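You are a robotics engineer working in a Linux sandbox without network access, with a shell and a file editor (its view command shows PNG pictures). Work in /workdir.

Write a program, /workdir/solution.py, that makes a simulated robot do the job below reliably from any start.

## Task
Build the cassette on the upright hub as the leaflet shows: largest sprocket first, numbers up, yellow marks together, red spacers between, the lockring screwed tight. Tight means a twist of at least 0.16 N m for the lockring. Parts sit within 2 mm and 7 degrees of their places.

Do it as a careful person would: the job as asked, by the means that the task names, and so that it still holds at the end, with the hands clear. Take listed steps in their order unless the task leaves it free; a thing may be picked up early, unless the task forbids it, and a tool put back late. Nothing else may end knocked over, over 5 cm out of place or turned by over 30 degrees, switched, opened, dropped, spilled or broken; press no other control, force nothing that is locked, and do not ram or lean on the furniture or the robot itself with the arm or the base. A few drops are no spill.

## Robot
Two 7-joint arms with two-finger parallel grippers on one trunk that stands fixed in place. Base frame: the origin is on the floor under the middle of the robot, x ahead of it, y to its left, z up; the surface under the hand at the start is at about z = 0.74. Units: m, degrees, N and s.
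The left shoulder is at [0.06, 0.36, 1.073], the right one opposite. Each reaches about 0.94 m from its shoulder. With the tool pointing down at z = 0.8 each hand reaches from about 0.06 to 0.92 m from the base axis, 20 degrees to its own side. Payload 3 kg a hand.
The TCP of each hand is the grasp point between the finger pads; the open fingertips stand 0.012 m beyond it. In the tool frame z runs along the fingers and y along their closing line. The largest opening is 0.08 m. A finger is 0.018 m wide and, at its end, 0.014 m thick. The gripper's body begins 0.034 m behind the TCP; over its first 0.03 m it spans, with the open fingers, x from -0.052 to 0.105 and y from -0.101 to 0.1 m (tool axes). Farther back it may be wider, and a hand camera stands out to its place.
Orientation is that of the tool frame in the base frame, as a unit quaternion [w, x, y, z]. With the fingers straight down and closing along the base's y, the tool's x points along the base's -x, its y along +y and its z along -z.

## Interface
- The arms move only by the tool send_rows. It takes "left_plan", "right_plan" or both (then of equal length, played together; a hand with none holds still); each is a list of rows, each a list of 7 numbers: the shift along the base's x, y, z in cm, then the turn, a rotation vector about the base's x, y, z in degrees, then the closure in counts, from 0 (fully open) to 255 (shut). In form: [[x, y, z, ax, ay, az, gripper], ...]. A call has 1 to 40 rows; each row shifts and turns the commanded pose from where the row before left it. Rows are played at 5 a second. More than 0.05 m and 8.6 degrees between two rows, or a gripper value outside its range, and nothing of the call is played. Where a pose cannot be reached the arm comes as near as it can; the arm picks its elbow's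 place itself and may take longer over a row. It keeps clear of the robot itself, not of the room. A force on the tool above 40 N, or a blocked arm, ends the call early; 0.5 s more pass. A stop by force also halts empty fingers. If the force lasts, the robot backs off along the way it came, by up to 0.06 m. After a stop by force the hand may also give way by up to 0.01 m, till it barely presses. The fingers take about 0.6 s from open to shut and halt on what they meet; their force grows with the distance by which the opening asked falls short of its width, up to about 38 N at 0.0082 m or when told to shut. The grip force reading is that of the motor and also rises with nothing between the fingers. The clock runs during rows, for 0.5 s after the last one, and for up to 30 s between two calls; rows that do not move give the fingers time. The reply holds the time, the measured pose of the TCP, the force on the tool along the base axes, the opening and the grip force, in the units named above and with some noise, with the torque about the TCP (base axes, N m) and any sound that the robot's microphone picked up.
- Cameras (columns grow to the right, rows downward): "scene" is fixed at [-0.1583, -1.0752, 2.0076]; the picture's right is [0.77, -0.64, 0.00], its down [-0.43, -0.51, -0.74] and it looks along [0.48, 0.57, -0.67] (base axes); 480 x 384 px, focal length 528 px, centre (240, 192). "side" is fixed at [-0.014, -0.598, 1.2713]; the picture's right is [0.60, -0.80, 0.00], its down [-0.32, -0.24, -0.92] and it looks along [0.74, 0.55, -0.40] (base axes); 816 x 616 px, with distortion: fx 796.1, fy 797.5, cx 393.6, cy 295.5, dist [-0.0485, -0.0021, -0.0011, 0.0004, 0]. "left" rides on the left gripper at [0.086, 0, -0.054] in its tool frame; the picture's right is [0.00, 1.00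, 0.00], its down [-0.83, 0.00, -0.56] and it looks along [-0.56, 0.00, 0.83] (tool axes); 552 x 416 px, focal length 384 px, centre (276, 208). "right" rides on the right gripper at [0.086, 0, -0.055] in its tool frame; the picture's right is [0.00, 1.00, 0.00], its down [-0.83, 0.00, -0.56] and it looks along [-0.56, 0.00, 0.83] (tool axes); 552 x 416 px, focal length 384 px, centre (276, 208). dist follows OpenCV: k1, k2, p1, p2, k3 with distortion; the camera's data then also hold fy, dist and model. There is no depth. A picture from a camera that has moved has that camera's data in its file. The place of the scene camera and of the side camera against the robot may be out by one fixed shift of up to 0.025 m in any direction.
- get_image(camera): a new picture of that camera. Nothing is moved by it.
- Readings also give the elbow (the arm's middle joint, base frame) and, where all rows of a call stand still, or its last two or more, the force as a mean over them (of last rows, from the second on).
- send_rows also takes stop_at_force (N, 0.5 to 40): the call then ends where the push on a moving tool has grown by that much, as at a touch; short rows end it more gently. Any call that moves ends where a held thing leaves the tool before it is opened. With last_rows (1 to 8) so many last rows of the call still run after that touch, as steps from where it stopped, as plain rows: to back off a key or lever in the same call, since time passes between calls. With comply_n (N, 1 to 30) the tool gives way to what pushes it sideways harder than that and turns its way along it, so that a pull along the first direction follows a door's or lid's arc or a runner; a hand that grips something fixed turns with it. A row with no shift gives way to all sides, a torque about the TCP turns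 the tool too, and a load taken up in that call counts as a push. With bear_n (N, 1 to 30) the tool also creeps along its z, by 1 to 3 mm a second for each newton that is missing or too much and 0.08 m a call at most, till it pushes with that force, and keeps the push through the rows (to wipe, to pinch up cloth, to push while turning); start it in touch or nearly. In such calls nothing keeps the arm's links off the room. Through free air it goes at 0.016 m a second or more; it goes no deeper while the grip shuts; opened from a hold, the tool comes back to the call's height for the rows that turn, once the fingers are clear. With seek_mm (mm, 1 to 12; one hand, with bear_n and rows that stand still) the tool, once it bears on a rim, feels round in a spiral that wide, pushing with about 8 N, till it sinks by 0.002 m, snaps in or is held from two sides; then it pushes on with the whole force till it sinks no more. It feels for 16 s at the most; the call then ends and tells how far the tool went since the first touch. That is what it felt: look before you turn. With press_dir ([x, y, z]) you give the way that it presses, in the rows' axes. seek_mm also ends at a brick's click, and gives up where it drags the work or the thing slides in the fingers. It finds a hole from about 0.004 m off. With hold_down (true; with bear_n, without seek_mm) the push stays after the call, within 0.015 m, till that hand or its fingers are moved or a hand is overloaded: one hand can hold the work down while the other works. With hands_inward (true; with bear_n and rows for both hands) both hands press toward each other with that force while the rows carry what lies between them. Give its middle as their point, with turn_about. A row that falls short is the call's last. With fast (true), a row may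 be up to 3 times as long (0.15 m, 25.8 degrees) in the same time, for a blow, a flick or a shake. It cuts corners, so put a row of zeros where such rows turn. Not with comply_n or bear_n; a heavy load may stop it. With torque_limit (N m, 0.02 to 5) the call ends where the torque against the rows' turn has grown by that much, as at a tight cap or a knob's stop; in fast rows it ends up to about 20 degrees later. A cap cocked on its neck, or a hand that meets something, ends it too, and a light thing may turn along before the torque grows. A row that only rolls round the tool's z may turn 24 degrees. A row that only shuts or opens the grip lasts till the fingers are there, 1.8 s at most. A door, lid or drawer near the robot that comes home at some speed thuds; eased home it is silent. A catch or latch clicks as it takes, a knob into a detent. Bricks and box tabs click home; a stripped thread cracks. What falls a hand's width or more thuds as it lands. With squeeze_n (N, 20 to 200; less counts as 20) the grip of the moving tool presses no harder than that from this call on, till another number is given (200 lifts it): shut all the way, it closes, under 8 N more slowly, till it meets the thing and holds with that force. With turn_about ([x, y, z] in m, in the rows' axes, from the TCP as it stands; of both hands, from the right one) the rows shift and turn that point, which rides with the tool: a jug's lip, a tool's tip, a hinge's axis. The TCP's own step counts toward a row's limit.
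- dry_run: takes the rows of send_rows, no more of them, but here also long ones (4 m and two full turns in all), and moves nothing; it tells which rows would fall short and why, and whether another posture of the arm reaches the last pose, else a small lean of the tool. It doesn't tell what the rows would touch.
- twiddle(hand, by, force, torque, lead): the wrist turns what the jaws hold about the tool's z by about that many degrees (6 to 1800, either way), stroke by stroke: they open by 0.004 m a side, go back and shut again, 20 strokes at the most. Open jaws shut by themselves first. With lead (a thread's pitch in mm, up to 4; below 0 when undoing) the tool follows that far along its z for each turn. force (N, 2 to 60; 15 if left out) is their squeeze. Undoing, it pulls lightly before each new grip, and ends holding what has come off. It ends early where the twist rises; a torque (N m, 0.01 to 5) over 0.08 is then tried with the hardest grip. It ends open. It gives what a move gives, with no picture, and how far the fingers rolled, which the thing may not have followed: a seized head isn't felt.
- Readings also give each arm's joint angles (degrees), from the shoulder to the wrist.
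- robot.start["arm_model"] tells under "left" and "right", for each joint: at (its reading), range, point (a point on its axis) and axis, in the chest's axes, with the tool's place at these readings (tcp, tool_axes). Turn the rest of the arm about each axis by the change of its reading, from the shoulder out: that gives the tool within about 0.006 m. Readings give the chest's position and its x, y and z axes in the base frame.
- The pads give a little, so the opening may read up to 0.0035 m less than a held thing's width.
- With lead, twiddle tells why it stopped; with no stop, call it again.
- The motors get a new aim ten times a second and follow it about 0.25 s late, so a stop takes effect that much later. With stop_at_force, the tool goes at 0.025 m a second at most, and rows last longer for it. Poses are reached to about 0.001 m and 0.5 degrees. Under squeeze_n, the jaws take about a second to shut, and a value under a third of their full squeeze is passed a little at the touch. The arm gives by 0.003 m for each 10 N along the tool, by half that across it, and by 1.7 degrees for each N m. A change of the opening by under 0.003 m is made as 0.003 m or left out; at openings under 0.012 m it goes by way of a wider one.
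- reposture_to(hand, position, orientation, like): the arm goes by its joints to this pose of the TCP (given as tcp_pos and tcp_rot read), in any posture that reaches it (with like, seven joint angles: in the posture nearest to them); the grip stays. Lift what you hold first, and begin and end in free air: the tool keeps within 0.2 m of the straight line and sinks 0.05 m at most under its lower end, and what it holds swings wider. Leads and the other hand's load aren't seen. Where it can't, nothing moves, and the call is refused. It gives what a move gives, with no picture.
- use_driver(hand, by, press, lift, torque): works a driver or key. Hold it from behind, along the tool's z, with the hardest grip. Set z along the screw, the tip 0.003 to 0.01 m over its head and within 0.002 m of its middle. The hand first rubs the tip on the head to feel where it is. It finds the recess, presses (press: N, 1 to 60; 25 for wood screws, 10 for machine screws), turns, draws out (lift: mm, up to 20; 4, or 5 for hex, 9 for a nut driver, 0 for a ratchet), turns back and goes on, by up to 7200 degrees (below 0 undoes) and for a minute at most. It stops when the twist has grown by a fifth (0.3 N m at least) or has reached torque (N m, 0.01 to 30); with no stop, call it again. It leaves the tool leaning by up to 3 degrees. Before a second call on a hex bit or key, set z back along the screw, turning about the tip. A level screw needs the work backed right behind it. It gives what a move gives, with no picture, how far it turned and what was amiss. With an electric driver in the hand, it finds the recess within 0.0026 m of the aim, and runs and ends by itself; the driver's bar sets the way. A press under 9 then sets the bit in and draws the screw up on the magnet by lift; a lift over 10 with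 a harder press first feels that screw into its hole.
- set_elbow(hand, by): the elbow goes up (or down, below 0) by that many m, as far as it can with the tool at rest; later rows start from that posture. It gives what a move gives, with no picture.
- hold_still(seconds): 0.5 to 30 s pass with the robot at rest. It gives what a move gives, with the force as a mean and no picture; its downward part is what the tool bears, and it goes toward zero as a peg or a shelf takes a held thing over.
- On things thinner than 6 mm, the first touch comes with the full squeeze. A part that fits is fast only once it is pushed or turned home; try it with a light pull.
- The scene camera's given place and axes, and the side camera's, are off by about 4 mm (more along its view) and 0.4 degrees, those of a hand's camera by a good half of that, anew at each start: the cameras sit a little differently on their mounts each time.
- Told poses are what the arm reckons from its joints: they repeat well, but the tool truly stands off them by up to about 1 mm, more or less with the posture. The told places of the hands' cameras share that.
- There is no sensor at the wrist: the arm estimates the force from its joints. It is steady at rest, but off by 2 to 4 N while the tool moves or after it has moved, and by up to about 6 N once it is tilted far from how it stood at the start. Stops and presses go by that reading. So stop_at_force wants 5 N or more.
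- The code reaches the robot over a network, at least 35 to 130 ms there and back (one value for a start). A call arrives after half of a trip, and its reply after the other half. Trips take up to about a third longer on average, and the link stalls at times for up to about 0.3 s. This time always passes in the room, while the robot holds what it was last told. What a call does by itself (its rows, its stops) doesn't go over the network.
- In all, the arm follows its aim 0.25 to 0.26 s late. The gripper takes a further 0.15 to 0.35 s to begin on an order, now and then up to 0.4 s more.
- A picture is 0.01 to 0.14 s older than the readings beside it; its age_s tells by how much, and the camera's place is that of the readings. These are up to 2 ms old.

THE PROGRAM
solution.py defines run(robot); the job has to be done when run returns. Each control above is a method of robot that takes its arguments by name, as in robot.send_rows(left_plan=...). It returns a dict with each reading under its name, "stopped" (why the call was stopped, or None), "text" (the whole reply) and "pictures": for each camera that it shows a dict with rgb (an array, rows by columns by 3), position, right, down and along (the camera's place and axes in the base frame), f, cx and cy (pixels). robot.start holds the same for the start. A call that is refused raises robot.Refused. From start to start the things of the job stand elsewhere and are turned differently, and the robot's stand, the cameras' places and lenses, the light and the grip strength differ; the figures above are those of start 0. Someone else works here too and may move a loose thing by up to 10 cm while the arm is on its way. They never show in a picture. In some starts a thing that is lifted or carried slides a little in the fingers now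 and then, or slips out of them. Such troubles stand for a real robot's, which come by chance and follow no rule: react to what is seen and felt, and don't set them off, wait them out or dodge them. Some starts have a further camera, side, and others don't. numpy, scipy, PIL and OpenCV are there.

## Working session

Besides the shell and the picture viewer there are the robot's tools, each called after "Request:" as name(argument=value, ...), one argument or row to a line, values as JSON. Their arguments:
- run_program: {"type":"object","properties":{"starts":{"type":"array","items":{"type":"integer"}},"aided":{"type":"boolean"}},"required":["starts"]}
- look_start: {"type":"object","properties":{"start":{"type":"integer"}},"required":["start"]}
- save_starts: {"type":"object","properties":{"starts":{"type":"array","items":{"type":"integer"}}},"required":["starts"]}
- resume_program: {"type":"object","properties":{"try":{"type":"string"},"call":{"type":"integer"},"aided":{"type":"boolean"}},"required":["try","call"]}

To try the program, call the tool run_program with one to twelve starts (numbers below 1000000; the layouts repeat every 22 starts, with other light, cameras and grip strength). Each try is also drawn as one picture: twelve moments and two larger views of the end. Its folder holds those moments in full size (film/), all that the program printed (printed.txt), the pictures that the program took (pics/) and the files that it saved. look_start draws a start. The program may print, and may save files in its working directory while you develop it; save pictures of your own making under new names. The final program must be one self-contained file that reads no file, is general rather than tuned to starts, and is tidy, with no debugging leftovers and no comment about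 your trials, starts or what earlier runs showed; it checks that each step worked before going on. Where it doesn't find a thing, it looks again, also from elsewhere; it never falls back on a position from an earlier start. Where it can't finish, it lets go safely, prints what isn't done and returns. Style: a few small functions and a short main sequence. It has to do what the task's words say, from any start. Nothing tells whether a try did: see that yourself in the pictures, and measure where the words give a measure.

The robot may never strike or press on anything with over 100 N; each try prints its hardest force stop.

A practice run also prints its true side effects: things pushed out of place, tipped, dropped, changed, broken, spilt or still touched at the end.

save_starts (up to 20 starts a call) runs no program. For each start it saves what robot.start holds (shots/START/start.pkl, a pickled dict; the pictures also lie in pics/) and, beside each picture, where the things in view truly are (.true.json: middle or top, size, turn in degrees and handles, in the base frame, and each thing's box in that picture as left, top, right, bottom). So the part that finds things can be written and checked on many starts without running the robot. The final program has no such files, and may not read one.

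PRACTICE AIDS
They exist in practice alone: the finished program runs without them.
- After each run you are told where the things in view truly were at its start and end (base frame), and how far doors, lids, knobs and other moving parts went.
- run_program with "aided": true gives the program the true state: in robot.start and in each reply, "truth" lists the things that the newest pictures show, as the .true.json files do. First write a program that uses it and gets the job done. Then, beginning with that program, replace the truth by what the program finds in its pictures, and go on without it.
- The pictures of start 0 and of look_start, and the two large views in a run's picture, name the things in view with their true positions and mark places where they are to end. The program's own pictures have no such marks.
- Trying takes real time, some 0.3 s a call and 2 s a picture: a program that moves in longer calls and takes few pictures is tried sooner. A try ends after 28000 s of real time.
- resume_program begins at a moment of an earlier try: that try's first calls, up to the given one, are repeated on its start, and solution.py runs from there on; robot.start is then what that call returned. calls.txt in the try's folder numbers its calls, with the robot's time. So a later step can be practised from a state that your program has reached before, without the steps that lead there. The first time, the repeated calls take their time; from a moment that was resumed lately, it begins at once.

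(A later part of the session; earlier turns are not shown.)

```bash
cd /workdir && ls && wc -l src/*.py && for k in 2 3 5; do echo "=== $k"; awk '/DROP/{f=1} f' runs/055_start$k/log.txt | grep -v "ELBOW\|suspect\|sight\|survey" | cut -c1-200 | tail -70; done
```

```text
cal0.py
cal_left0.pkl
cal_right0.pkl
core0.py
dev.py
e1.py
e2.py
e3.py
e4.py
e5.py
e6.py
e7.py
e8.py
e9.py
ed.py
hub0.py
hubs.py
kin.py
l2.sh
l3.sh
lg.sh
lib0.py
mk.py
p1.py
p2.py
p3.py
p4.py
pics
pin0.py
runs
sh.py
shapefit.py
shots
smoke.py
solution.py
src
src_v1
src_v2
src_v3
src_v4
src_v5
src_v6
src_v7
src_v8
st.py
start0
t1.py
t10.py
t11.py
t12.py
t13.py
t14.py
t15.py
t16.py
t17.py
t18.py
t19.py
t2.py
t20.py
t21.py
t3.py
t4.py
t5.py
t6.py
t7.py
t8.py
t9.py
t_lock.py
v
vis0.py
x1.py
x10.py
x11.py
x12.py
x2.py
x3.py
x4.py
x5.py
x6.py
x7.py
x8.py
x9.py
   98 src/a_geometry.py
  249 src/b_vision.py
  249 src/c_hand.py
  257 src/d_find.py
  360 src/e_pick.py
  183 src/f_fit.py
   79 src/g_main.py
   36 src/z_dev.py
 1511 total
=== 2
===== sprocket 16 [ 700.71 -334.67  776.46] yaw 139.3 tilt 0.4@60
[59]inspect sprocket 16 [ 701.1  -334.77  776.11] yaw 139.3 tilt 0.2@82 1.0 [93.77]
DROP flip
fallen grip [ 701.1  -334.78  783.78] yaw -8.4 tilt 180.0@-0 hits 0 0
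  miss [-0.    0.28  1.02]
  gripped 0.0687 0.0699
  handover [-9.9, 32.7, 28.6, 111.4, 92.3, 69.5, -143.3] [-9.9, 30.0, 22.9, 113.6, 90.9, 75.0, -52.8]
[60]  miss [0.25 0.13 0.09]
  taken 0.0695
[61]   left t=653.7 [593.2  -4.3 751.7] F[1.0, 0.8, -0.7] w0.0695   stopped in row 10 (left hand): FORCE
  set down [ 0.73 -0.33  5.93]
===== sprocket 16 [592.47  -3.97 741.6 ] yaw 58.1 tilt 0.0@0
[62]inspect sprocket 16 [592.21  -3.46 741.87] yaw 8.6 tilt 0.1@11 1.0 [0.]
[63]inspect sprocket 16 [592.1   -3.63 742.84] yaw 8.6 tilt 0.3@-168 1.0 [0.]
[64]inspect sprocket 16 [592.01  -3.68 742.03] yaw 8.7 tilt 0.2@-109 1.0 [0.]
[65]inspect sprocket 16 [591.84  -3.55 741.82] yaw 8.6 tilt 0.1@94 1.0 [0.]
fallen grip [591.84  -3.55 749.5 ] yaw 4.2 tilt 180.0@0 hits 0 0
   MISS right [-1.74 -1.55 -0.3 ] 0.3242 [590.1  -5.1 899.2]
   right t=712.4 [592.3  -3.3 752.7] F[0.1, 0.2, -0.3] w0.0796   stopped in row 7 (right hand): FORCE
  miss [0.46 0.25 3.2 ]
  gripped 0.0695 0.0699
  handover [17.5, 29.4, -2.7, 111.7, 102.6, 81.6, -141.7] [-3.2, 28.9, 14.8, 113.8, 93.4, 78.5, -52.8]
[66]  miss [ 0.05 -0.06 -0.29]
  taken 0.0689
[67]   left t=769.8 [609.6 -54.4 761.7] F[0.7, -1.3, 0.2] w0.0687   stopped in row 4 (left hand): FORCE
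  set down [-0.4  -0.43 15.91]
[68]inspect sprocket 16 [607.38 -52.75 747.44] yaw 153.2 tilt 8.8@93 1.0 [158.15]
drag [-17.1   46.98   0.  ]
fallen grip [607.61 -50.1  755.39] yaw -112.5 tilt 164.0@68 hits 0 0
  miss [0.79 0.1  0.61]
   MISS right [0.99 0.5  5.17] 0.6387 [608.6 -49.6 755.2]
   right t=807.4 [606.3 -44.  754.4] F[-1.3, -0.6, -0.3] w0.0   stopped in row 4 (right hand): FORCE
[69]inspect sprocket 16 [605.83 -47.36 742.27] yaw 152.1 tilt 0.2@95 0.9922 [117.49]
fallen grip [605.83 -47.37 749.95] yaw -129.8 tilt 180.0@0 hits 0 0
   MISS right [0.27 0.37 2.55] 0.2669 [606.1 -47.  752.5]
  miss [0.27 0.37 2.55]
   right t=833.9 [606.9 -47.3 753.8] F[-1.0, 0.4, 3.4] w0.0766   stopped in row 1 (right hand): the force on the tool passed its limit at 40 N (the readings are from after the stop)
  gripped 0.0 0.0699
   MISS right [ 0.07 -0.23  2.15] 0.4645 [605.9 -47.6 812.1]
SETBACK sprocket 16 is not between the fingers
===== sprocket 16 [590.89 -32.16 746.16] yaw 144.9 tilt 0.3@32
[78]inspect sprocket 16 [592.18 -34.45 742.17] yaw 145.5 tilt 0.2@-159 1.0 [126.63]
grip sprocket 16 side -34 lean 0.0
[79]take sprocket 16 [592.21 -34.13 742.18] yaw 145.5 tilt 0.1@-8 1.0
   right t=916.5 [592.  -34.  752.6] F[-0.8, 0.2, -0.5] w0.08   stopped in row 8 (right hand): FORCE
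  miss [-0.21  0.13  1.92]
  gripped 0.0685
  reached [-0.2  -0.42 -5.63] yaw 0.5 tilt 0.4@120 release -0.0342
[82]SEAT sprocket 16 [-0.55  0.04 -0.46] yaw 0.8 tilt 0.9 -5 0.72
===== lockring [663.48 -41.47 748.33] yaw -0.0 tilt 2.5@-105
[83]inspect lockring [668.03 -38.79 745.37] yaw 0.0 tilt 1.4@-13 0.9833 
  lettering 1.0662802
DROP flip
fallen grip [666.59 -39.64 751.89] yaw -148.2 tilt 164.0@32 hits 0 0
   MISS right [0.71 0.04 2.41] 0.2278 [667.3 -39.6 754.3]
  miss [0.71 0.04 2.41]
  gripped 0.0397 0.0404
   right t=986.4 [578.6 -13.9 755.8] F[0.5, 0.0, 0.2] w0.0397   stopped in row 14 (right hand): FORCE
  set down [-0.56  0.38 -2.95]
===== lockring [577.72 -13.97 744.  ] yaw -32.8 tilt 0.0@0
[84]inspect lockring [577.91 -13.14 745.68] yaw 0.0 tilt 0.4@-14 0.9833 
  lettering 1.0064466
grip lockring side 135 lean -0.0
[85]take lockring [578.98 -14.58 748.69] yaw -179.9 tilt 4.2@-49 0.7833
  miss [ 0.32  0.08 -0.09]
  gripped 0.0393
   right t=1028.1 [767.3 -14.4 915.8] F[0.0, 0.9, -0.3] w0.0389   stopped in row 6 (right hand): FORCE
ring [0.39 0.33 6.5 ] yaw -0.1 tilt 0.4@-169
[86]SEAT lockring [-0.24  0.56  6.41] yaw -0.1 tilt 4.4 -177 0.72
END
=== 3
  gripped 0.0392 0.0404
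  handover [27.7, 28.9, -22.3, 115.7, 103.1, 93.3, -141.4] [-10.2, 35.0, 32.1, 109.4, 92.2, 65.8, -53.2]
[64]  miss [-0.14 -0.25  0.84]
  taken 0.039
   right t=491.1 [578.2 125.  754. ] F[-0.4, -0.5, 0.9] w0.0388   stopped in row 11 (right hand): FORCE
  set down [1.19 0.29 4.32]
===== lockring [577.01 124.71 744.  ] yaw -82.1 tilt 0.0@0
[66]inspect lockring [574.23 124.15 743.76] yaw -0.2 tilt 6.7@-122 0.9333 
  lettering 0.23079666
[67]inspect lockring [574.23 123.98 739.16] yaw -0.0 tilt 0.2@-110 0.9333 
  lettering 0.141007
[68]inspect lockring [580.55 124.54 736.32] yaw -0.0 tilt 2.3@4 0.9833 
  lettering 0.13467231
[69]inspect lockring [575.63 132.83 732.94] yaw -0.0 tilt 1.8@66 0.9667 
  lettering 0.12559266
fallen grip [575.61 132.77 739.44] yaw -158.9 tilt 180.0@0 hits 0 0
   left t=536.7 [576.2 131.8 756.7] F[0.3, -0.9, 1.1] w0.0521   stopped in row 2 (left hand): the force on the tool passed its limit at 40 N (the readings are from after the stop)
SETBACK stopped in row 2 (left hand): the force on the tool passed its limit at 40 N (the readings are from after the stop); the commanded pose is now the measured one
===== lockring [575.   125.03 748.25] yaw -0.1 tilt 3.0@-120
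[80]inspect lockring [574.54 123.86 744.39] yaw -0.1 tilt 6.7@-119 0.9667 
  lettering 0.22257297
[81]inspect lockring [574.65 124.1  741.16] yaw -0.0 tilt 0.6@-130 0.9 
  lettering 0.14008673
[82]inspect lockring [579.65 124.28 737.84] yaw 0.0 tilt 3.0@1 0.9833 
  lettering 0.12608004
[83]inspect lockring [575.6  131.6  734.44] yaw -0.0 tilt 2.4@73 1.0 
  lettering 0.100881115
fallen grip [575.58 131.52 740.94] yaw -129.7 tilt 180.0@0 hits 0 0
   left t=637.2 [575.7 131.5 752.2] F[-0.8, -2.2, 0.8] w0.052   stopped in row 3 (left hand): FORCE
  miss [ 0.12 -0.02 11.26]
SETBACK something is in the way of the fingers
===== lockring [575.17 125.2  748.33] yaw -0.1 tilt 3.6@-128
[94]inspect lockring [574.79 124.16 743.87] yaw -0.0 tilt 3.3@-125 0.8833 
  lettering 0.2307052
[95]inspect lockring [574.78 124.07 740.6 ] yaw 0.0 tilt 0.2@108 0.9833 
  lettering 0.13562313
[96]inspect lockring [579.66 124.53 738.19] yaw -0.0 tilt 3.2@7 0.9833 
  lettering 0.12510355
[97]inspect lockring [575.41 131.42 734.82] yaw -0.0 tilt 3.0@75 0.9833 
  lettering 0.09757243
fallen grip [575.38 131.32 741.33] yaw 119.7 tilt 180.0@0 hits 0 0
   left t=740.3 [575.4 131.3 752.2] F[-0.4, -1.9, -0.3] w0.052   stopped in row 4 (left hand): FORCE
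  miss [ 0.02 -0.02 10.87]
SETBACK something is in the way of the fingers
===== lockring [575.04 125.08 748.21] yaw -0.0 tilt 2.9@-130
[108]inspect lockring [574.51 124.4  744.38] yaw -0.2 tilt 4.5@44 0.9 
  lettering 0.22911154
[109]inspect lockring [574.53 124.07 741.15] yaw -0.0 tilt 0.4@-126 0.8833 
  lettering 0.13967898
[110]inspect lockring [579.82 124.39 737.71] yaw -0.0 tilt 2.5@12 0.95 
  lettering 0.12414121
[111]inspect lockring [575.79 131.55 735.1 ] yaw -0.0 tilt 3.0@68 0.9833 
  lettering 0.10083784
fallen grip [575.75 131.45 741.6 ] yaw 45.9 tilt 180.0@0 hits 0 0
   left t=841.4 [575.7 130.9 752.4] F[-0.5, -0.2, 0.1] w0.052   stopped in row 5 (left hand): FORCE
  miss [-0.05 -0.55 10.8 ]
SETBACK something is in the way of the fingers
===== lockring [574.96 125.26 748.26] yaw -0.1 tilt 3.0@-131
[122]inspect lockring [574.73 124.37 744.11] yaw -0.0 tilt 0.7@6 0.8667 
  lettering 0.23320244
[123]inspect lockring [574.6  124.13 740.76] yaw 0.0 tilt 0.8@-129 0.8833 
  lettering 0.1407135
[124]inspect lockring [579.77 124.2  737.76] yaw -0.0 tilt 3.3@7 0.9833 
  lettering 0.13563494
[125]inspect lockring [575.96 131.89 734.37] yaw -0.0 tilt 2.8@82 1.0 
  lettering 0.118821174
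fallen grip [575.95 131.8  740.88] yaw -97.6 tilt 180.0@0 hits 0 0
   left t=937.6 [577.3 131.6 752.2] F[-1.3, -1.2, 0.6] w0.052   stopped in row 4 (left hand): FORCE
  miss [ 1.35 -0.2  11.32]
GAVE UP something is in the way of the fingers
=== 5
  gripped 0.0766
   MISS left [-1.48 -0.78 -3.23] 0.7308 [625.2  95.  777.6]
   MISS left [0.35 0.17 3.63] 0.1711 [768.8  35.6 910.5]
  reached [-0.35 -0.19 -2.37] yaw 0.1 tilt 0.2@78 release -0.0358
  reached [ 0.38  0.01 -6.78] yaw -0.0 tilt 0.4@129 release -0.0358
[57]SEAT sprocket 18 [ 0.18  0.21 -0.18] yaw 0.0 tilt 0.1 157 0.99
===== sprocket 16 [ 733.26 -342.49  776.9 ] yaw 153.4 tilt 0.2@155
[58]inspect sprocket 16 [ 731.95 -342.34  775.97] yaw 153.4 tilt 0.5@160 1.0 [121.69]
DROP flip
fallen grip [ 731.96 -342.34  783.61] yaw -109.7 tilt 180.0@0 hits 0 0
  miss [-0.36  0.14  0.29]
  gripped 0.0691 0.0699
  handover [14.1, 31.6, 6.8, 108.1, 103.2, 74.6, -142.0] [-1.8, 27.3, 7.4, 115.3, 91.5, 84.4, -52.5]
[59]  miss [-0.56  0.34 -0.88]
  taken 0.0693
[60]   left t=640.9 [628.6  96.  752.5] F[-0.3, 0.5, -1.1] w0.0693   stopped in row 10 (left hand): FORCE
  set down [0.63 0.06 6.56]
===== sprocket 16 [627.97  95.94 741.6 ] yaw 173.1 tilt 0.0@0
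[61]inspect sprocket 16 [628.84  97.1  742.51] yaw 6.9 tilt 0.1@-134 1.0 [0.]
[62]inspect sprocket 16 [629.23  96.78 743.03] yaw 7.0 tilt 0.4@-113 1.0 [0.]
[63]inspect sprocket 16 [627.37  96.56 742.77] yaw 6.9 tilt 0.4@6 0.9932 [0.]
[64]inspect sprocket 16 [628.66  95.83 742.48] yaw 6.8 tilt 0.4@113 0.9932 [0.]
fallen grip [628.66  95.83 750.14] yaw 135.1 tilt 180.0@0 hits 0 0
   MISS left [0.94 0.07 2.36] 0.1922 [629.6  95.9 752.5]
  miss [0.94 0.07 2.36]
  gripped 0.0687 0.0699
  handover [27.8, 29.3, -16.7, 113.5, 105.4, 87.7, -141.5] [2.1, 29.2, 11.4, 112.9, 96.1, 78.4, -53.0]
[65]  miss [ 0.14 -0.16  0.38]
  taken 0.0687
   right t=752.9 [628.6 -24.1 752.3] F[1.0, 2.7, 0.4] w0.0687   stopped in row 10 (right hand): FORCE
  set down [ 0.63 -0.04  6.63]
[67]inspect sprocket 16 [628.44 -23.9  741.82] yaw -140.6 tilt 0.2@126 1.0 [94.47]
grip sprocket 16 side 126 lean -0.0
[68]take sprocket 16 [629.21 -22.31 742.17] yaw -140.8 tilt 0.3@11 1.0
  miss [-0.41  0.11  1.53]
  gripped 0.0691
  reached [ 0.11 -0.16 -6.05] yaw 0.3 tilt 0.3@-9 release -0.0342
[72]SEAT sprocket 16 [-1.48 -1.08 12.05] yaw 8.6 tilt 13.9 -161 0.46
   left t=826.5 [768.8  35.2 879.7] F[0.6, 0.6, -1.9] w0.038   stopped in row 30 (left hand): FORCE
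  pressed -0.5534
[73]SEAT sprocket 16 [-1.6  -1.4  10.55] yaw 8.8 tilt 13.3 -161 0.48
   left t=850.4 [768.1  35.9 879.8] F[0.4, 0.6, -0.1] w0.038   stopped in row 29 (left hand): FORCE
  pressed -0.4534
[74]SEAT sprocket 16 [-1.84 -1.24 10.01] yaw 9.1 tilt 13.2 -162 0.51
   left t=875.4 [768.6  35.8 879.7] F[1.2, -0.1, 0.8] w0.038   stopped in row 30 (left hand): FORCE
  pressed -0.5534
[75]SEAT sprocket 16 [-1.57 -1.22 10.46] yaw 9.1 tilt 13.1 -163 0.5
   left t=901.8 [768.1  35.7 879.8] F[-1.8, 1.2, 0.6] w0.038   stopped in row 29 (left hand): FORCE
  pressed -0.4534
SETBACK sprocket 16 does not lie on its seat
[84]inspect sprocket 16 [ 706.75 -211.14  790.97] yaw 135.4 tilt 23.1@-134 0.3875 [9.22]
[85]inspect sprocket 16 [ 727.15 -203.95  804.12] yaw 13.5 tilt 33.7@0 0.5286 [0.]
[86]inspect sprocket 16 [ 709.52 -192.48  770.49] yaw 6.2 tilt 50.1@159 0.5369 [0.24]
[87]inspect sprocket 16 [ 724.84 -195.5   774.37] yaw -11.2 tilt 55.6@70 0.527 [0.]
[88]SEAT sprocket 16 [-1.06 -4.88  5.8 ] yaw 2.5 tilt 12.7 -114 0.49
[89]astray [ -0.13   1.22 -20.72] yaw -171.5 tilt 13.9@20 0.5108
SETBACK sprocket 16 was not found
[98]SEAT sprocket 16 [-1.63 -1.33 10.86] yaw 8.9 tilt 13.5 -163 0.5
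[99]astray [-13.6   -0.39 -14.96] yaw 164.4 tilt 43.2@-180 0.5625
SETBACK sprocket 16 was not found
[108]inspect sprocket 16 [ 706.67 -211.55  792.29] yaw 114.5 tilt 24.5@-134 0.3987 [56.54]
[109]inspect sprocket 16 [ 727.2  -203.19  802.89] yaw 12.2 tilt 34.0@3 0.4865 [0.]
[110]inspect sprocket 16 [ 710.97 -215.94  770.87] yaw 116.5 tilt 50.3@-150 0.4507 [32.33]
[111]inspect sprocket 16 [ 725.66 -196.78  772.25] yaw -12.4 tilt 54.3@67 0.5034 [0.]
[112]SEAT sprocket 16 [-1.52 -1.36 11.14] yaw 8.7 tilt 13.7 -161 0.5
[113]astray [ -7.17   5.52 -31.85] yaw 175.4 tilt 38.1@151 0.5221
SETBACK sprocket 16 was not found
[122]SEAT sprocket 16 [-1.94 -1.24  9.94] yaw 9.1 tilt 13.1 -163 0.51
[123]astray [  0.6   4.9 -28.2] yaw -177.9 tilt 13.6@71 0.5441
GAVE UP sprocket 16 was not found
```

```bash
cd /workdir && cat src/a_geometry.py src/b_vision.py src/c_hand.py
```

```text
"""Builds the cassette on the upright hub and screws the lockring tight.

Sprockets that are wider than the jaws are tipped on their posts and pinched by their faces;
the other parts are taken across their diameter. Every part is measured before it is gripped,
again over the hub, and once more on the stack. Lengths are in m, angles in degrees.
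"""
from collections import Counter
from contextlib import suppress
from itertools import product

import cv2
import numpy as np
from scipy.ndimage import map_coordinates, maximum_filter1d
from scipy.optimize import least_squares
from scipy.spatial.transform import Rotation

TEETH = (28, 26, 24, 22, 20, 18, 16, 14, 12)
UP = np.array([0.0, 0.0, 1.0])
FINGERTIP = 0.012       # how far the fingers reach beyond the TCP
WIDE_OPEN = 0.08
SPLINE_RADIUS = 0.0173
AXLE_RISE = 0.0026      # the axle's end stands this far over the splines
FIRST_SEAT = 0.0374     # and this far over the shoulder that bears the stack
PINCH_PITCH = 62        # how steeply the fingers point down when they take a sprocket by its faces


class Setback(Exception):
    """A step did not work out."""


# ---------------------------------------------------------------- geometry

def sin(angle):
    return np.sin(np.radians(angle))


def cos(angle):
    return np.cos(np.radians(angle))


def wrap(angle):
    return (angle + 180) % 360 - 180


def heading(angle):
    """Level unit vector(s) at this azimuth."""
    return np.stack([cos(angle), sin(angle), np.zeros_like(angle, float)], -1)


def circle(radius):
    return radius * heading(np.arange(0, 360, 10))


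def apart(one, other):
    """The distance of two points as seen from above."""
    return np.linalg.norm((one - other)[..., :2], axis=-1)


def azimuth(vector):
    return np.degrees(np.arctan2(vector[1], vector[0]))


def turn(axis, angle):
    return Rotation.from_rotvec(np.asarray(axis, float) * angle, degrees=True)


def frame(y, z):
    return Rotation.from_matrix(np.column_stack([np.cross(y, z), y, z]))


class Pose:
    """A place and an orientation. A part's origin is the middle of its top face, x its mark."""

    def __init__(self, at, rot=Rotation.identity()):
        self.at, self.rot = np.array(at, float), rot
        self.x, self.y, self.z = rot.as_matrix().T
        self.tilt = np.degrees(np.arccos(np.clip(self.z[2], -1, 1)))

    def __matmul__(self, other):
        return Pose(self.place(other.at), self.rot * other.rot)

    def __add__(self, shift):
        return Pose(self.at + shift, self.rot)

    def __sub__(self, shift):
        return Pose(self.at - shift, self.rot)

    def inv(self):
        return Pose(-self.rot.inv().apply(self.at), self.rot.inv())

    def place(self, points):
        return self.at + np.asarray(points) @ self.rot.as_matrix().T

    def turned(self, axis, angle, about=None):
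        about, rot = self.at if about is None else about, turn(axis, angle)
        return Pose(about + rot.apply(self.at - about), rot * self.rot)


# ---------------------------------------------------------------- pictures

class View:
    """A hand camera's picture, with the camera's place corrected by its measured mount."""

    def __init__(self, picture, mount, hub=None):
        self.hub = hub
        axes = np.column_stack([picture['right'], picture['down'], picture['along']])
        self.told = Pose(picture['position'], Rotation.from_matrix(axes))
        self.focal, self.middle = picture['f'], np.array([picture['cx'], picture['cy']]) - 0.5
        red, green, blue = cv2.split(cv2.GaussianBlur(np.float32(picture['rgb']), (0, 0), 0.6))
        light = (red + green + blue) / 3
        self.shades = {'light': light, 'dark': -light, 'red': np.maximum(red - 1.3 * green, 0), 'blue': blue - red,
                       'yellow': np.maximum(np.minimum(red, green) - 1.4 * blue, 0),
                       'steel': light - 2 * np.maximum(green - (red + blue) / 2 - 0.08 * light, 0),
                       'not green': 200 * np.minimum(red + blue - 2 * green, 0) / (light + 10)}
        self.size = np.array(red.shape[::-1])
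        self.set_mount(mount)

    def set_mount(self, mount):
        camera = self.told @ Pose(mount[:3], Rotation.from_rotvec(mount[3:6]))
        self.at, self.axes = camera.at, camera.rot.as_matrix()

    def project(self, points):
        seen = (points - self.at) @ self.axes
        return self.middle + self.focal * seen[..., :2] / np.maximum(seen[..., 2:], 1e-3)

    def slope(self, points, normals):
        """Pixels by which the points' images move along the normals, per metre of shift."""
        seen = (points - self.at) @ self.axes
        depthward = -np.sum(normals * seen[:, :2], 1) / seen[:, 2]
        return (self.focal / seen[:, 2:] * np.c_[normals, depthward]) @ self.axes.T

    def sample(self, shade, points):
        pixels = self.project(points)
        return map_coordinates(self.shades[shade], [pixels[..., 1], pixels[..., 0]], order=1, mode='nearest')

    def shows(self, points):
        pixels = self.project(points)
        return np.all((pixels > 4) & (pixels < self.size - 5), -1)

    def behind_hub(self, points):
        if self.hub is None:
            return np.zeros(len(points), bool)
        start, ray = points - self.hub.at + UP * AXLE_RISE, self.at - points
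        nearest = -np.sum(start[:, :2] * ray[:, :2], 1) / np.sum(ray[:, :2] ** 2, 1)
        passing = start + ray * np.minimum(np.maximum(nearest, 0), -start[:, 2] / ray[:, 2])[:, None]
        return (start[:, 2] < 0) & (np.hypot(passing[:, 0], passing[:, 1]) < SPLINE_RADIUS)


def mm_grid(half):
    """Points one millimetre apart on a square in the plane z = 0."""
    steps = np.arange(-round(half * 1000), round(half * 1000) + 1) / 1000
    x, y = np.meshgrid(steps, steps)
    return np.stack([x, y, 0 * x], -1)


def band(radii, inner, outer):
    inside = (radii >= inner) & (radii <= outer)
    return inside / inside.sum()


def arc(radius, first, last, count, outward):
    """Edge points on a circle, with the directions that point out of the material."""
    radial = heading(np.linspace(first, last, count))
    return np.c_[radius * radial, outward * radial]


class Ring:
    """A flat round part, known by one shade that sets it off from what lies round it."""

    def __init__(self, name, shade, bore, radius, thickness):
        self.name, self.shade, self.bore, self.radius, self.thickness = name, shade, bore, radius, thickness
        self.outline, self.is_wide = self.draw_outline(), 2 * radius > WIDE_OPEN
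        grid = mm_grid(radius + 0.006)
        self.kernel = self.draw_kernel(np.hypot(grid[..., 0], grid[..., 1]), azimuth(grid.transpose(2, 0, 1)))

    def draw_outline(self):
        circles = [(self.radius, 1), (self.bore, -1)] if self.bore else [(self.radius, 1)]
        return np.vstack([arc(radius, 0, 354, 60, outward) for radius, outward in circles])

    def draw_kernel(self, radii, angles):
        around = band(radii, self.radius + 0.002, self.radius + 0.005)
        if self.bore:
            around = (around + band(radii, self.bore - 0.006, self.bore - 0.002)) / 2
        return band(radii, self.bore, self.radius) - around

    def response(self, flat):
        return cv2.filter2D(flat, -1, np.float32(self.kernel), borderType=cv2.BORDER_REPLICATE)

    def orient(self, view, pose, response):
        return pose

    def shows_face(self, view, pose):
        return True


class Lockring(Ring):
    """A black ring with white lettering on its face."""

    def shows_face(self, view, pose):
        face = view.sample('light', pose.place(heading(np.arange(0, 360, 2)) * np.linspace(0.014, 0.0185, 6)[:, None, None]))
        table = view.sample('light', pose.place(circle(0.028)))
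        log('  lettering', (np.percentile(face, 98) - np.median(face)) / np.median(table))
        return np.percentile(face, 98) - np.median(face) > 0.45 * np.median(table)


class Sprocket(Ring):
    """A toothed plate, known by the number of its teeth and turned by its yellow mark."""

    def __init__(self, teeth):
        self.teeth, self.pitch_radius = teeth, 0.00635 / sin(180 / teeth)
        super().__init__(f'sprocket {teeth}', 'steel', 0.0175, self.pitch_radius + 0.0024, 0.0016)

    def draw_outline(self):
        seat, flank = np.array([10, 30, 50]), np.array([0.0005, 0.0017, 0.0029, 0.0041])
        roller = np.array([self.pitch_radius, 0, 0])
        tip = self.pitch_radius + 0.0033
        half = np.vstack([np.c_[roller + 0.004 * heading(180 - seat), heading(-seat)],
                          np.c_[roller + 0.004 * heading(114) + np.outer(flank, heading(24)), np.tile(heading(-66), (4, 1))],
                          np.r_[tip * heading(180 / self.teeth - 0.017 / tip), heading(180 / self.teeth)]])
        gap = np.vstack([half, half * [1, -1, 1, 1, -1, 1]]).reshape(-1, 3)
        edges = [turn(UP, 90 + 360 * k / self.teeth).apply(gap).reshape(-1, 6) for k in range(self.teeth)]
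        rim = self.pitch_radius - (0.0097 if self.teeth > 20 else 0.0087)
        for window in range(60, 360, 60) if self.teeth >= 20 else ():
            edges += [arc(0.0245, window - 16, window + 16, 8, 1), arc(rim, window - 17, window + 17, 10, -1)]
            for side in (-1, 1):
                spoke = np.outer(np.linspace(0.0265, rim - 0.002, 4), heading(window + side * 20.85))
                edges.append(np.c_[spoke, np.tile(heading(window - side * 69.15), (4, 1))])
        return np.vstack(edges)

    def draw_kernel(self, radii, angles):
        teeth = band(radii, self.pitch_radius - 0.003, self.pitch_radius + 0.002)
        return -teeth * np.exp(1j * self.teeth * np.radians(angles - 90))

    def response(self, flat):
        real, imaginary = (cv2.filter2D(flat, -1, np.float32(part), borderType=cv2.BORDER_REPLICATE)
                           for part in (self.kernel.real, self.kernel.imag))
        return real + 1j * imaginary

    def yellowness(self, view, pose, turns):
        radii = np.linspace(0.0175, min(0.023, self.pitch_radius - 0.0055), 4)
        patches = heading(np.add.outer(turns, np.linspace(-9, 9, 7)))[:, :, None] * radii[:, None]
        return view.sample('yellow', pose.place(patches)).mean((1, 2))

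    def orient(self, view, pose, response):
        turns = (np.degrees(np.angle(response)) + 360 * np.arange(self.teeth)) / self.teeth
        yellow = self.yellowness(view, pose, turns)
        yellow[np.abs(wrap(turns)).argmin()] += 15      # a hidden mark is taken to be where it was expected
        return pose.turned(pose.z, turns[yellow.argmax()])

    def shows_face(self, view, pose):
        return self.yellowness(view, pose, [0])[0] > 15


SPROCKETS = [Sprocket(teeth) for teeth in TEETH]
SPACER = Ring('spacer', 'red', 0.0176, 0.0205, 0.00256)
LOCKRING = Lockring('lockring', 'not green', 0, 0.0202, 0.004)
LOCKRING_ON_STEEL = Ring('lockring', 'dark', 0, 0.0202, 0.004)
AXLE = Ring('axle', 'light', 0, 0.0085, 0)
ORDER = [part for sprocket in SPROCKETS for part in (sprocket, SPACER)][:-1]


def matches(view, part, plane, reach, count=1, contrast=None):
    """The likeliest poses of the part within reach of the plane's origin, with their scores.

    With a limit to the contrast, a dull part counts for as much as a shiny one.
    """
    grid = mm_grid(reach + part.radius + 0.006)
    points = plane.place(grid)
    flat = view.sample(part.shade, points)
    response = part.response(np.minimum(flat, np.percentile(view.shades[part.shade], 25) + contrast) if contrast else flat)
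    score = np.abs(response) if np.iscomplexobj(response) else response.copy()
    score *= view.shows(points) & (np.linalg.norm(grid, axis=-1) <= reach)
    found = []
    for _ in range(count):
        best = np.unravel_index(score.argmax(), score.shape)
        found.append((score[best], part.orient(view, Pose(points[best], plane.rot), response[best])))
        score[np.linalg.norm(grid - grid[best], axis=-1) < part.radius] = 0
    return found


def find_edges(view, part, pose, reach):
    """Looks along the outline's normals for edges: points, image normals, offsets in pixels."""
    points, outward = pose.place(part.outline[:, :3]), pose.rot.apply(part.outline[:, 3:])
    to_camera = view.at - points
    wall_shows = np.sum(to_camera * outward, 1) > 0.05 * np.linalg.norm(to_camera, axis=1)
    points = points - np.outer(wall_shows, pose.z) * part.thickness
    usable = view.shows(points) & ~view.behind_hub(points) & ~(wall_shows & isinstance(part, Sprocket))
    points, outward = points[usable], outward[usable]
    pixels = view.project(points)
    along = view.project(points + 1e-4 * np.cross(pose.z, outward)) - pixels
    normals = along[:, ::-1] * [-1, 1] / (np.linalg.norm(along, axis=1, keepdims=True) + 1e-12)
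    normals *= np.sign(np.sum(normals * (view.project(points + 1e-4 * outward) - pixels), 1))[:, None]
    steps = np.arange(-reach - 1, reach + 1.01, 0.25)
    lines = pixels[:, None] + normals[:, None] * steps[:, None]
    profile = map_coordinates(view.shades[part.shade], [lines[..., 1], lines[..., 0]], order=1, mode='nearest')
    drop = profile[:, :-4] - profile[:, 4:]
    if isinstance(part, Sprocket):
        drop *= np.sign(profile[:, :1] - profile[:, -1:])
    peak, row = drop[:, 2:-2].argmax(1) + 2, np.arange(len(drop))
    before, at, after = drop[row, peak - 2], drop[row, peak], drop[row, peak + 2]
    offsets = steps[peak + 2] + 0.5 * np.clip(0.5 * (before - after) / (before - 2 * at + after - 1e-9), -1, 1)
    return points, normals, np.where(at > 5, offsets, 50)


def refine(view, part, pose, play, lean):
    """Fits the outline to the picture: the pose, and the share of the outline that agrees.

    play and lean tell how well the height and the tilt are known beforehand. The seventh unknown
    is the amount by which blur swells the part's image.
    """
    spread = np.r_[0.01, 0.01, play, np.radians([lean, lean, 5]), 0.3]
    moved, misfit = np.zeros(7), np.zeros(0)
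    for reach in (6, 5, 4, 3, 2, 2, 1.5, 1.5):
        points, normals, offsets = find_edges(view, part, pose, reach)
        offsets, slope = offsets - moved[6], view.slope(points, normals)
        jacobian, step = np.c_[slope, np.cross(points - pose.at, slope), np.ones(len(points))], np.zeros(7)
        for _ in range(4):
            weights = 1 / ((0.2 * reach) ** 2 + (offsets - jacobian @ step) ** 2)
            step = np.linalg.solve(jacobian.T @ (jacobian * weights[:, None]) + np.diag(spread ** -2),
                                   jacobian.T @ (weights * offsets) - moved / spread ** 2)
        moved, misfit = moved + step, offsets - jacobian @ step
        pose = Pose(pose.at + step[:3], Rotation.from_rotvec(step[3:6]) * pose.rot)
    return pose, np.sum(np.abs(misfit) < 0.6) / max(len(misfit), 0.3 * len(part.outline))


def best_fit(fits):
    return max(fits, key=lambda fit: fit[1])


def measure(view, part, planes, reach=0.012, play=0.003, lean=4):
    """The best fit of the part near any of the planes: its pose and its quality."""
    found = sorted((matches(view, part, plane, reach)[0] for plane in planes), key=lambda match: -match[0])
    return best_fit(refine(view, part, pose, play, lean) for _, pose in found[:3])


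def slants(at):
    """Planes through a point: the level one, and leaning ones all round."""
    return [Pose(at)] + [Pose(at).turned(heading(side), tilt) for tilt in (12, 20, 27, 34, 45, 55, 65)
                         for side in np.arange(0, 360, 7 / sin(tilt))]


def follow(view, part, expected, reach):
    """Like measure, for a part that is most likely just where the first plane puts it."""
    near, far = refine(view, part, expected[0], 0.003, 4), measure(view, part, expected, reach)
    return near if near[1] > far[1] + 0.05 else far


# ---------------------------------------------------------------- hands

CAMERA_AT, CAMERA_LOOKS = np.array([0.086, 0, -0.054]), np.array([-0.5614, 0, 0.8275])
TRAVEL_HEIGHT, CARRY_HEIGHT = 0.97, 0.82
HUB_HULL = np.vstack([circle(radius) - UP * depth for radius, depth in ((0.027, 0), (0.059, 0.037), (0.03, 0.1), (0.03, 0.14))])


def downward(side, lean):
    """Fingers down, the camera toward the azimuth `side`, the fingers leaning that way by `lean`."""
    return frame(heading(side - 90), sin(lean) * heading(side) - cos(lean) * UP)


def at_least(pose, height):
    return pose + UP * max(0, height - pose.at[2])


def in_body(tool, points):
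    """Which of the points the palm or the camera meets as the tool comes along its z to this pose."""
    x, y, z = tool.inv().place(points).T
    return (z < -0.032) & ((np.abs(x) < 0.035) & (np.abs(y) < 0.101) | (x > -0.052) & (x < 0.105) & (np.abs(y) < 0.028))


def in_fingers(tool, points, opening):
    x, y, z = tool.inv().place(points).T
    return (z < FINGERTIP) & (np.abs(x) < 0.011) & (np.abs(np.abs(y) - opening / 2 - 0.005) < 0.012)


class Hand:
    """One arm with its gripper and camera.

    `hub` is the axle's end as this arm has measured it, and `aim` the pose that the next rows count
    from. While a part is held, `way_back` leads to where it was picked up, and an opening under
    `least_width` means that it has slipped out.
    """

    def __init__(self, robot, side):
        self.robot, self.side, self.outward = robot, side, 1 if side == 'left' else -1
        self.reading, self.opening, self.mount, self.hub = robot.start, WIDE_OPEN, np.zeros(6), None
        self.aim, self.way_back, self.least_width, self.tried = self.pose, [], 0, []
        self.shoulder = np.array([0.06, 0.36 * self.outward, 1.073])
        self.home, self.home_joints = Pose([0.58, 0.36 * self.outward, 1.05], downward(45 * self.outward, 0)), None

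    @property
    def pose(self):
        turned = Rotation.from_quat(np.roll(self.reading[f'{self.side}_tcp_rot'], -1))
        return Pose(self.reading[f'{self.side}_tcp_pos'], turned)

    @property
    def width(self):
        return self.reading[f'{self.side}_gripper_width']

    def stances(self, *sides_and_leans):
        """Downward orientations, the camera's side counted outward from straight ahead."""
        return [downward(side * self.outward, lean) for side, lean in sides_and_leans]

    def edgewise(self, direction, pitch):
        """Fingers toward the azimuth `direction` and down by `pitch`, one over the other, camera outward."""
        ahead = heading(direction)
        return frame(self.outward * (sin(pitch) * ahead + cos(pitch) * UP), cos(pitch) * ahead - sin(pitch) * UP)

    def rows(self, poses, step, swing):
        closure, rows, last = 255 * (1 - self.opening / WIDE_OPEN), [], self.aim
        for pose in poses:
            shift, twist = pose.at - last.at, (pose.rot * last.rot.inv()).as_rotvec(degrees=True)
            count = int(max(np.linalg.norm(shift) / step, np.linalg.norm(twist) / swing)) + 1
            rows += [np.r_[shift * 100 / count, twist / count, closure].tolist()] * count
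            last = pose
        return rows

    def send(self, rows, **options):
        """Plays the rows; tells whether they ran to their end."""
        for first in range(0, len(rows), 40):
            self.reading = self.robot.send_rows(**{f'{self.side}_plan': rows[first:first + 40]}, **options)
            log_call(self, options)
            if self.reading['stopped'] or 'short' in self.reading['text']:
                return False
        return True

    def move(self, *poses, step=0.04, **options):
        """Goes through the poses in straight lines; tells whether it came to the last."""
        whole = self.send(self.rows([*poses, poses[-1]], step, 8), **options)
        log_miss(self, poses[-1], whole)
        self.aim = poses[-1] if whole and 'stop_at_force' in options else self.pose
        if self.way_back and self.width < self.least_width:
            print(f'A part has slipped from the {self.side} hand')
            log('SLIP', self.pose)
            self.release(self.least_width + 0.008, 0)       # lest the jaws close on what lies below
            return False
        return whole and np.linalg.norm(self.pose.at - poses[-1].at) < 0.005

    def go(self, *poses, **options):
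        if not self.move(*poses, **options):
            raise Setback(self.reading['stopped'] or f'the {self.side} hand did not finish its move')

    def touch(self, lowest):
        """Sinks gently toward the pose, till something bears the tool."""
        self.move(lowest, step=0.002, stop_at_force=8)

    def seek(self, reach):
        """Presses what is held down and feels round for the fit, then pushes it home."""
        self.send(self.rows([self.aim] * 5, 1, 8), bear_n=8, seek_mm=reach, press_dir=[0, 0, -1])
        self.aim = self.pose

    def grip(self, opening, **options):
        self.opening = float(np.clip(opening, 0, WIDE_OPEN))
        self.send(self.rows([self.aim] * 7, 1, 8), **options)

    def twiddle(self, **options):
        """Turns what lies between the jaws; gives the reason if it stopped early."""
        self.reading = self.robot.twiddle(hand=self.side, **options)
        self.aim, self.opening = self.pose, self.width
        return self.reading['stopped'] or ''

    def reaches(self, first, *others):
        """Whether the arm can go through these poses with a little length to spare."""
        poses = [first] + [pose + 0.012 * heading(azimuth(pose.at - self.shoulder)) for pose in others]
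        return 'short' not in self.robot.dry_run(**{f'{self.side}_plan': self.rows(poses, 4, 360)})['text']

    def lean_out(self, pose, about):
        """The pose, leant about a point by as little as brings it within reach, or None."""
        tools = (pose.turned(heading(azimuth(about - self.shoulder) - 90), lean, about) for lean in range(0, 25, 8))
        return next((tool for tool in tools if self.can_roll(tool) and self.reaches(*self.route(tool))), None)

    def clears_hub(self, tool):
        """Whether a roomy box round the gripper's body, at this pose, is clear of the hub with a whole cassette on it."""
        if self.hub is None:
            return True
        x, y, z = tool.inv().place(self.hub.at + HUB_HULL).T
        return not np.any((z < -0.025) & (x > -0.061) & (x < 0.114) & (np.abs(y) < 0.11))

    def can_see(self, tool, target):
        """Whether, at this pose, the fingers are clear of the cassette and the camera sees past it to the target."""
        if self.hub is None:
            return True
        ray = np.linspace(target, tool.place(CAMERA_AT), 40)
        hidden = (apart(ray, self.hub.at) < 0.075) & (np.abs(ray[:, 2] - self.hub.at[2] + FIRST_SEAT) < 0.01)
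        return not hidden.any() and (apart(tool.at, self.hub.at) > 0.11 or tool.at[2] > self.hub.at[2] + 0.018)

    def roll(self, pose):
        """The camera's side, counted outward from the arm's direction, within the wrist's range."""
        return (self.outward * (azimuth(pose.x) - azimuth(pose.at - self.shoulder)) + 45) % 360 - 45

    def can_roll(self, pose):
        return -18 < self.roll(pose) < 288

    def route(self, goal, start=None):
        """The way to the goal over the top of everything on the table, rolling the way that the wrist can."""
        first, last = at_least(start or self.aim, TRAVEL_HEIGHT), at_least(goal, TRAVEL_HEIGHT)
        swing = self.outward * (self.roll(last) - self.roll(first))
        halfway = Pose((first.at + last.at) / 2, first.rot * turn(UP, -swing / 2))
        return (first, halfway, last, goal) if abs(swing) > 130 else (first, last, goal)

    def approach(self, goal):
        """Like route, but straight if the hand is close by already."""
        step = self.aim.inv() @ goal
        return (goal,) if step.rot.magnitude() < 1 and apart(self.aim.at, goal.at) < 0.12 else self.route(goal)

    def carry(self, goal, girth):
        """Takes what is held, within `girth` of the TCP, to the goal, no higher than the posts and the hub demand."""
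        start, hull, poses = self.aim, self.hub.at + HUB_HULL, []
        swing = self.outward * (self.roll(goal) - self.roll(start))
        rest = (goal.rot * (turn(UP, swing) * start.rot).inv()).as_rotvec()
        for share in np.linspace(0, 1, int(max(apart(goal.at, start.at) / 0.035, abs(swing) / 20)) + 2):
            at = start.at + share * (goal.at - start.at)
            lowest = np.max(hull[apart(hull, at) < girth + 0.025, 2], initial=0) + 0.024
            pose = Pose([*at[:2], max(lowest, CARRY_HEIGHT)], Rotation.from_rotvec(share * rest) * turn(UP, share * swing) * start.rot)
            while not self.clears_hub(pose):
                pose += UP * 0.01
            poses.append(pose)
        heights = maximum_filter1d([pose.at[2] for pose in poses], 3)
        self.go(*map(at_least, poses, heights), goal)

    def look(self):
        return View(self.robot.get_image(camera=self.side)['pictures'][self.side], self.mount, self.hub)

    def look_at(self, target, distance, orientations):
        """A picture with the target in its middle, from the first orientation that is free and in reach."""
        for rot in orientations:
            goal = Pose(target - rot.apply(distance * CAMERA_LOOKS + CAMERA_AT), rot)
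            free = self.clears_hub(goal) and self.can_see(goal, target)
            if free and self.reaches(*self.route(goal)) and self.move(*self.route(goal)):
                return self.look()
        return None

    def beside_hub(self, rot):
        """A pose with room for the arm to change its posture."""
        return Pose([self.hub.at[0] - 0.01, self.hub.at[1] + 0.17 * self.outward, 0.99], rot)

    def reposture(self, goal, joints):
        """Goes to the pose by the joints; tells whether it came there."""
        with suppress(self.robot.Refused):
            self.reading = self.robot.reposture_to(hand=self.side, position=goal.at.tolist(), like=joints,
                                                   orientation=np.roll(goal.rot.as_quat(), 1).tolist())
        self.aim = self.pose
        return np.linalg.norm(self.pose.at - goal.at) < 0.01

    def withdraw(self, goal):
        """Follows the route to the goal; it lets go of what holds it back, and draws in where too stretched to rise."""
        for _ in range(4):
            if self.move(*self.route(goal)):
                return
            if self.reading['stopped'] and self.width > self.opening + 0.01:
                self.release(self.width + 0.008, 0)
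            self.move(self.aim + 0.012 * (UP + heading(azimuth(self.shoulder - self.aim.at))))

    def is_level(self):
        """Whether the tool points straight ahead, which it does only with the wrist turned over."""
        return self.aim.z[0] > 0.7 and self.aim.z[2] > -0.3

    def park(self):
        """Goes home and takes up the posture that the arm first had there."""
        if self.is_level():
            self.withdraw(self.beside_hub(self.edgewise(0, 0)))
            self.reposture(self.beside_hub(self.edgewise(0, PINCH_PITCH)), self.home_joints)
        if not self.is_level():
            self.withdraw(self.home)
        joints = self.reading[f'{self.side}_joint angles']
        self.home_joints = self.home_joints or joints
        if np.abs(np.subtract(joints, self.home_joints)).max() > 20:
            self.reposture(self.home, self.home_joints)

    def times_tried(self, tool):
        return sum((tool.inv() @ other).rot.magnitude() < 0.5 and apart(tool.at, other.at) < 0.03 for other in self.tried)

    def shut(self):
        """Closes the jaws gently, then with their full force."""
        self.grip(0, squeeze_n=20)
        self.grip(0, squeeze_n=200)

    def lift(self, shift):
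        self.way_back, self.least_width = [self.aim], self.width - 0.005
        self.go(self.aim + shift / 3, self.aim + shift, step=0.005)

    def release(self, opening, retreat):
        """Opens the fingers and draws them back."""
        self.grip(opening)
        self.way_back = []
        self.move(self.aim - self.aim.z * retreat, step=0.005)

    def clear_away(self):
        """Takes whatever is still in the fingers back to where it came from, and goes home."""
        self.park()
        if way_back := self.way_back:
            self.move(*self.route(way_back[0] + UP * 0.03))
            self.move(*way_back, step=0.003, stop_at_force=10)
            self.release(self.width + 0.012, 0.04)
            self.park()
```

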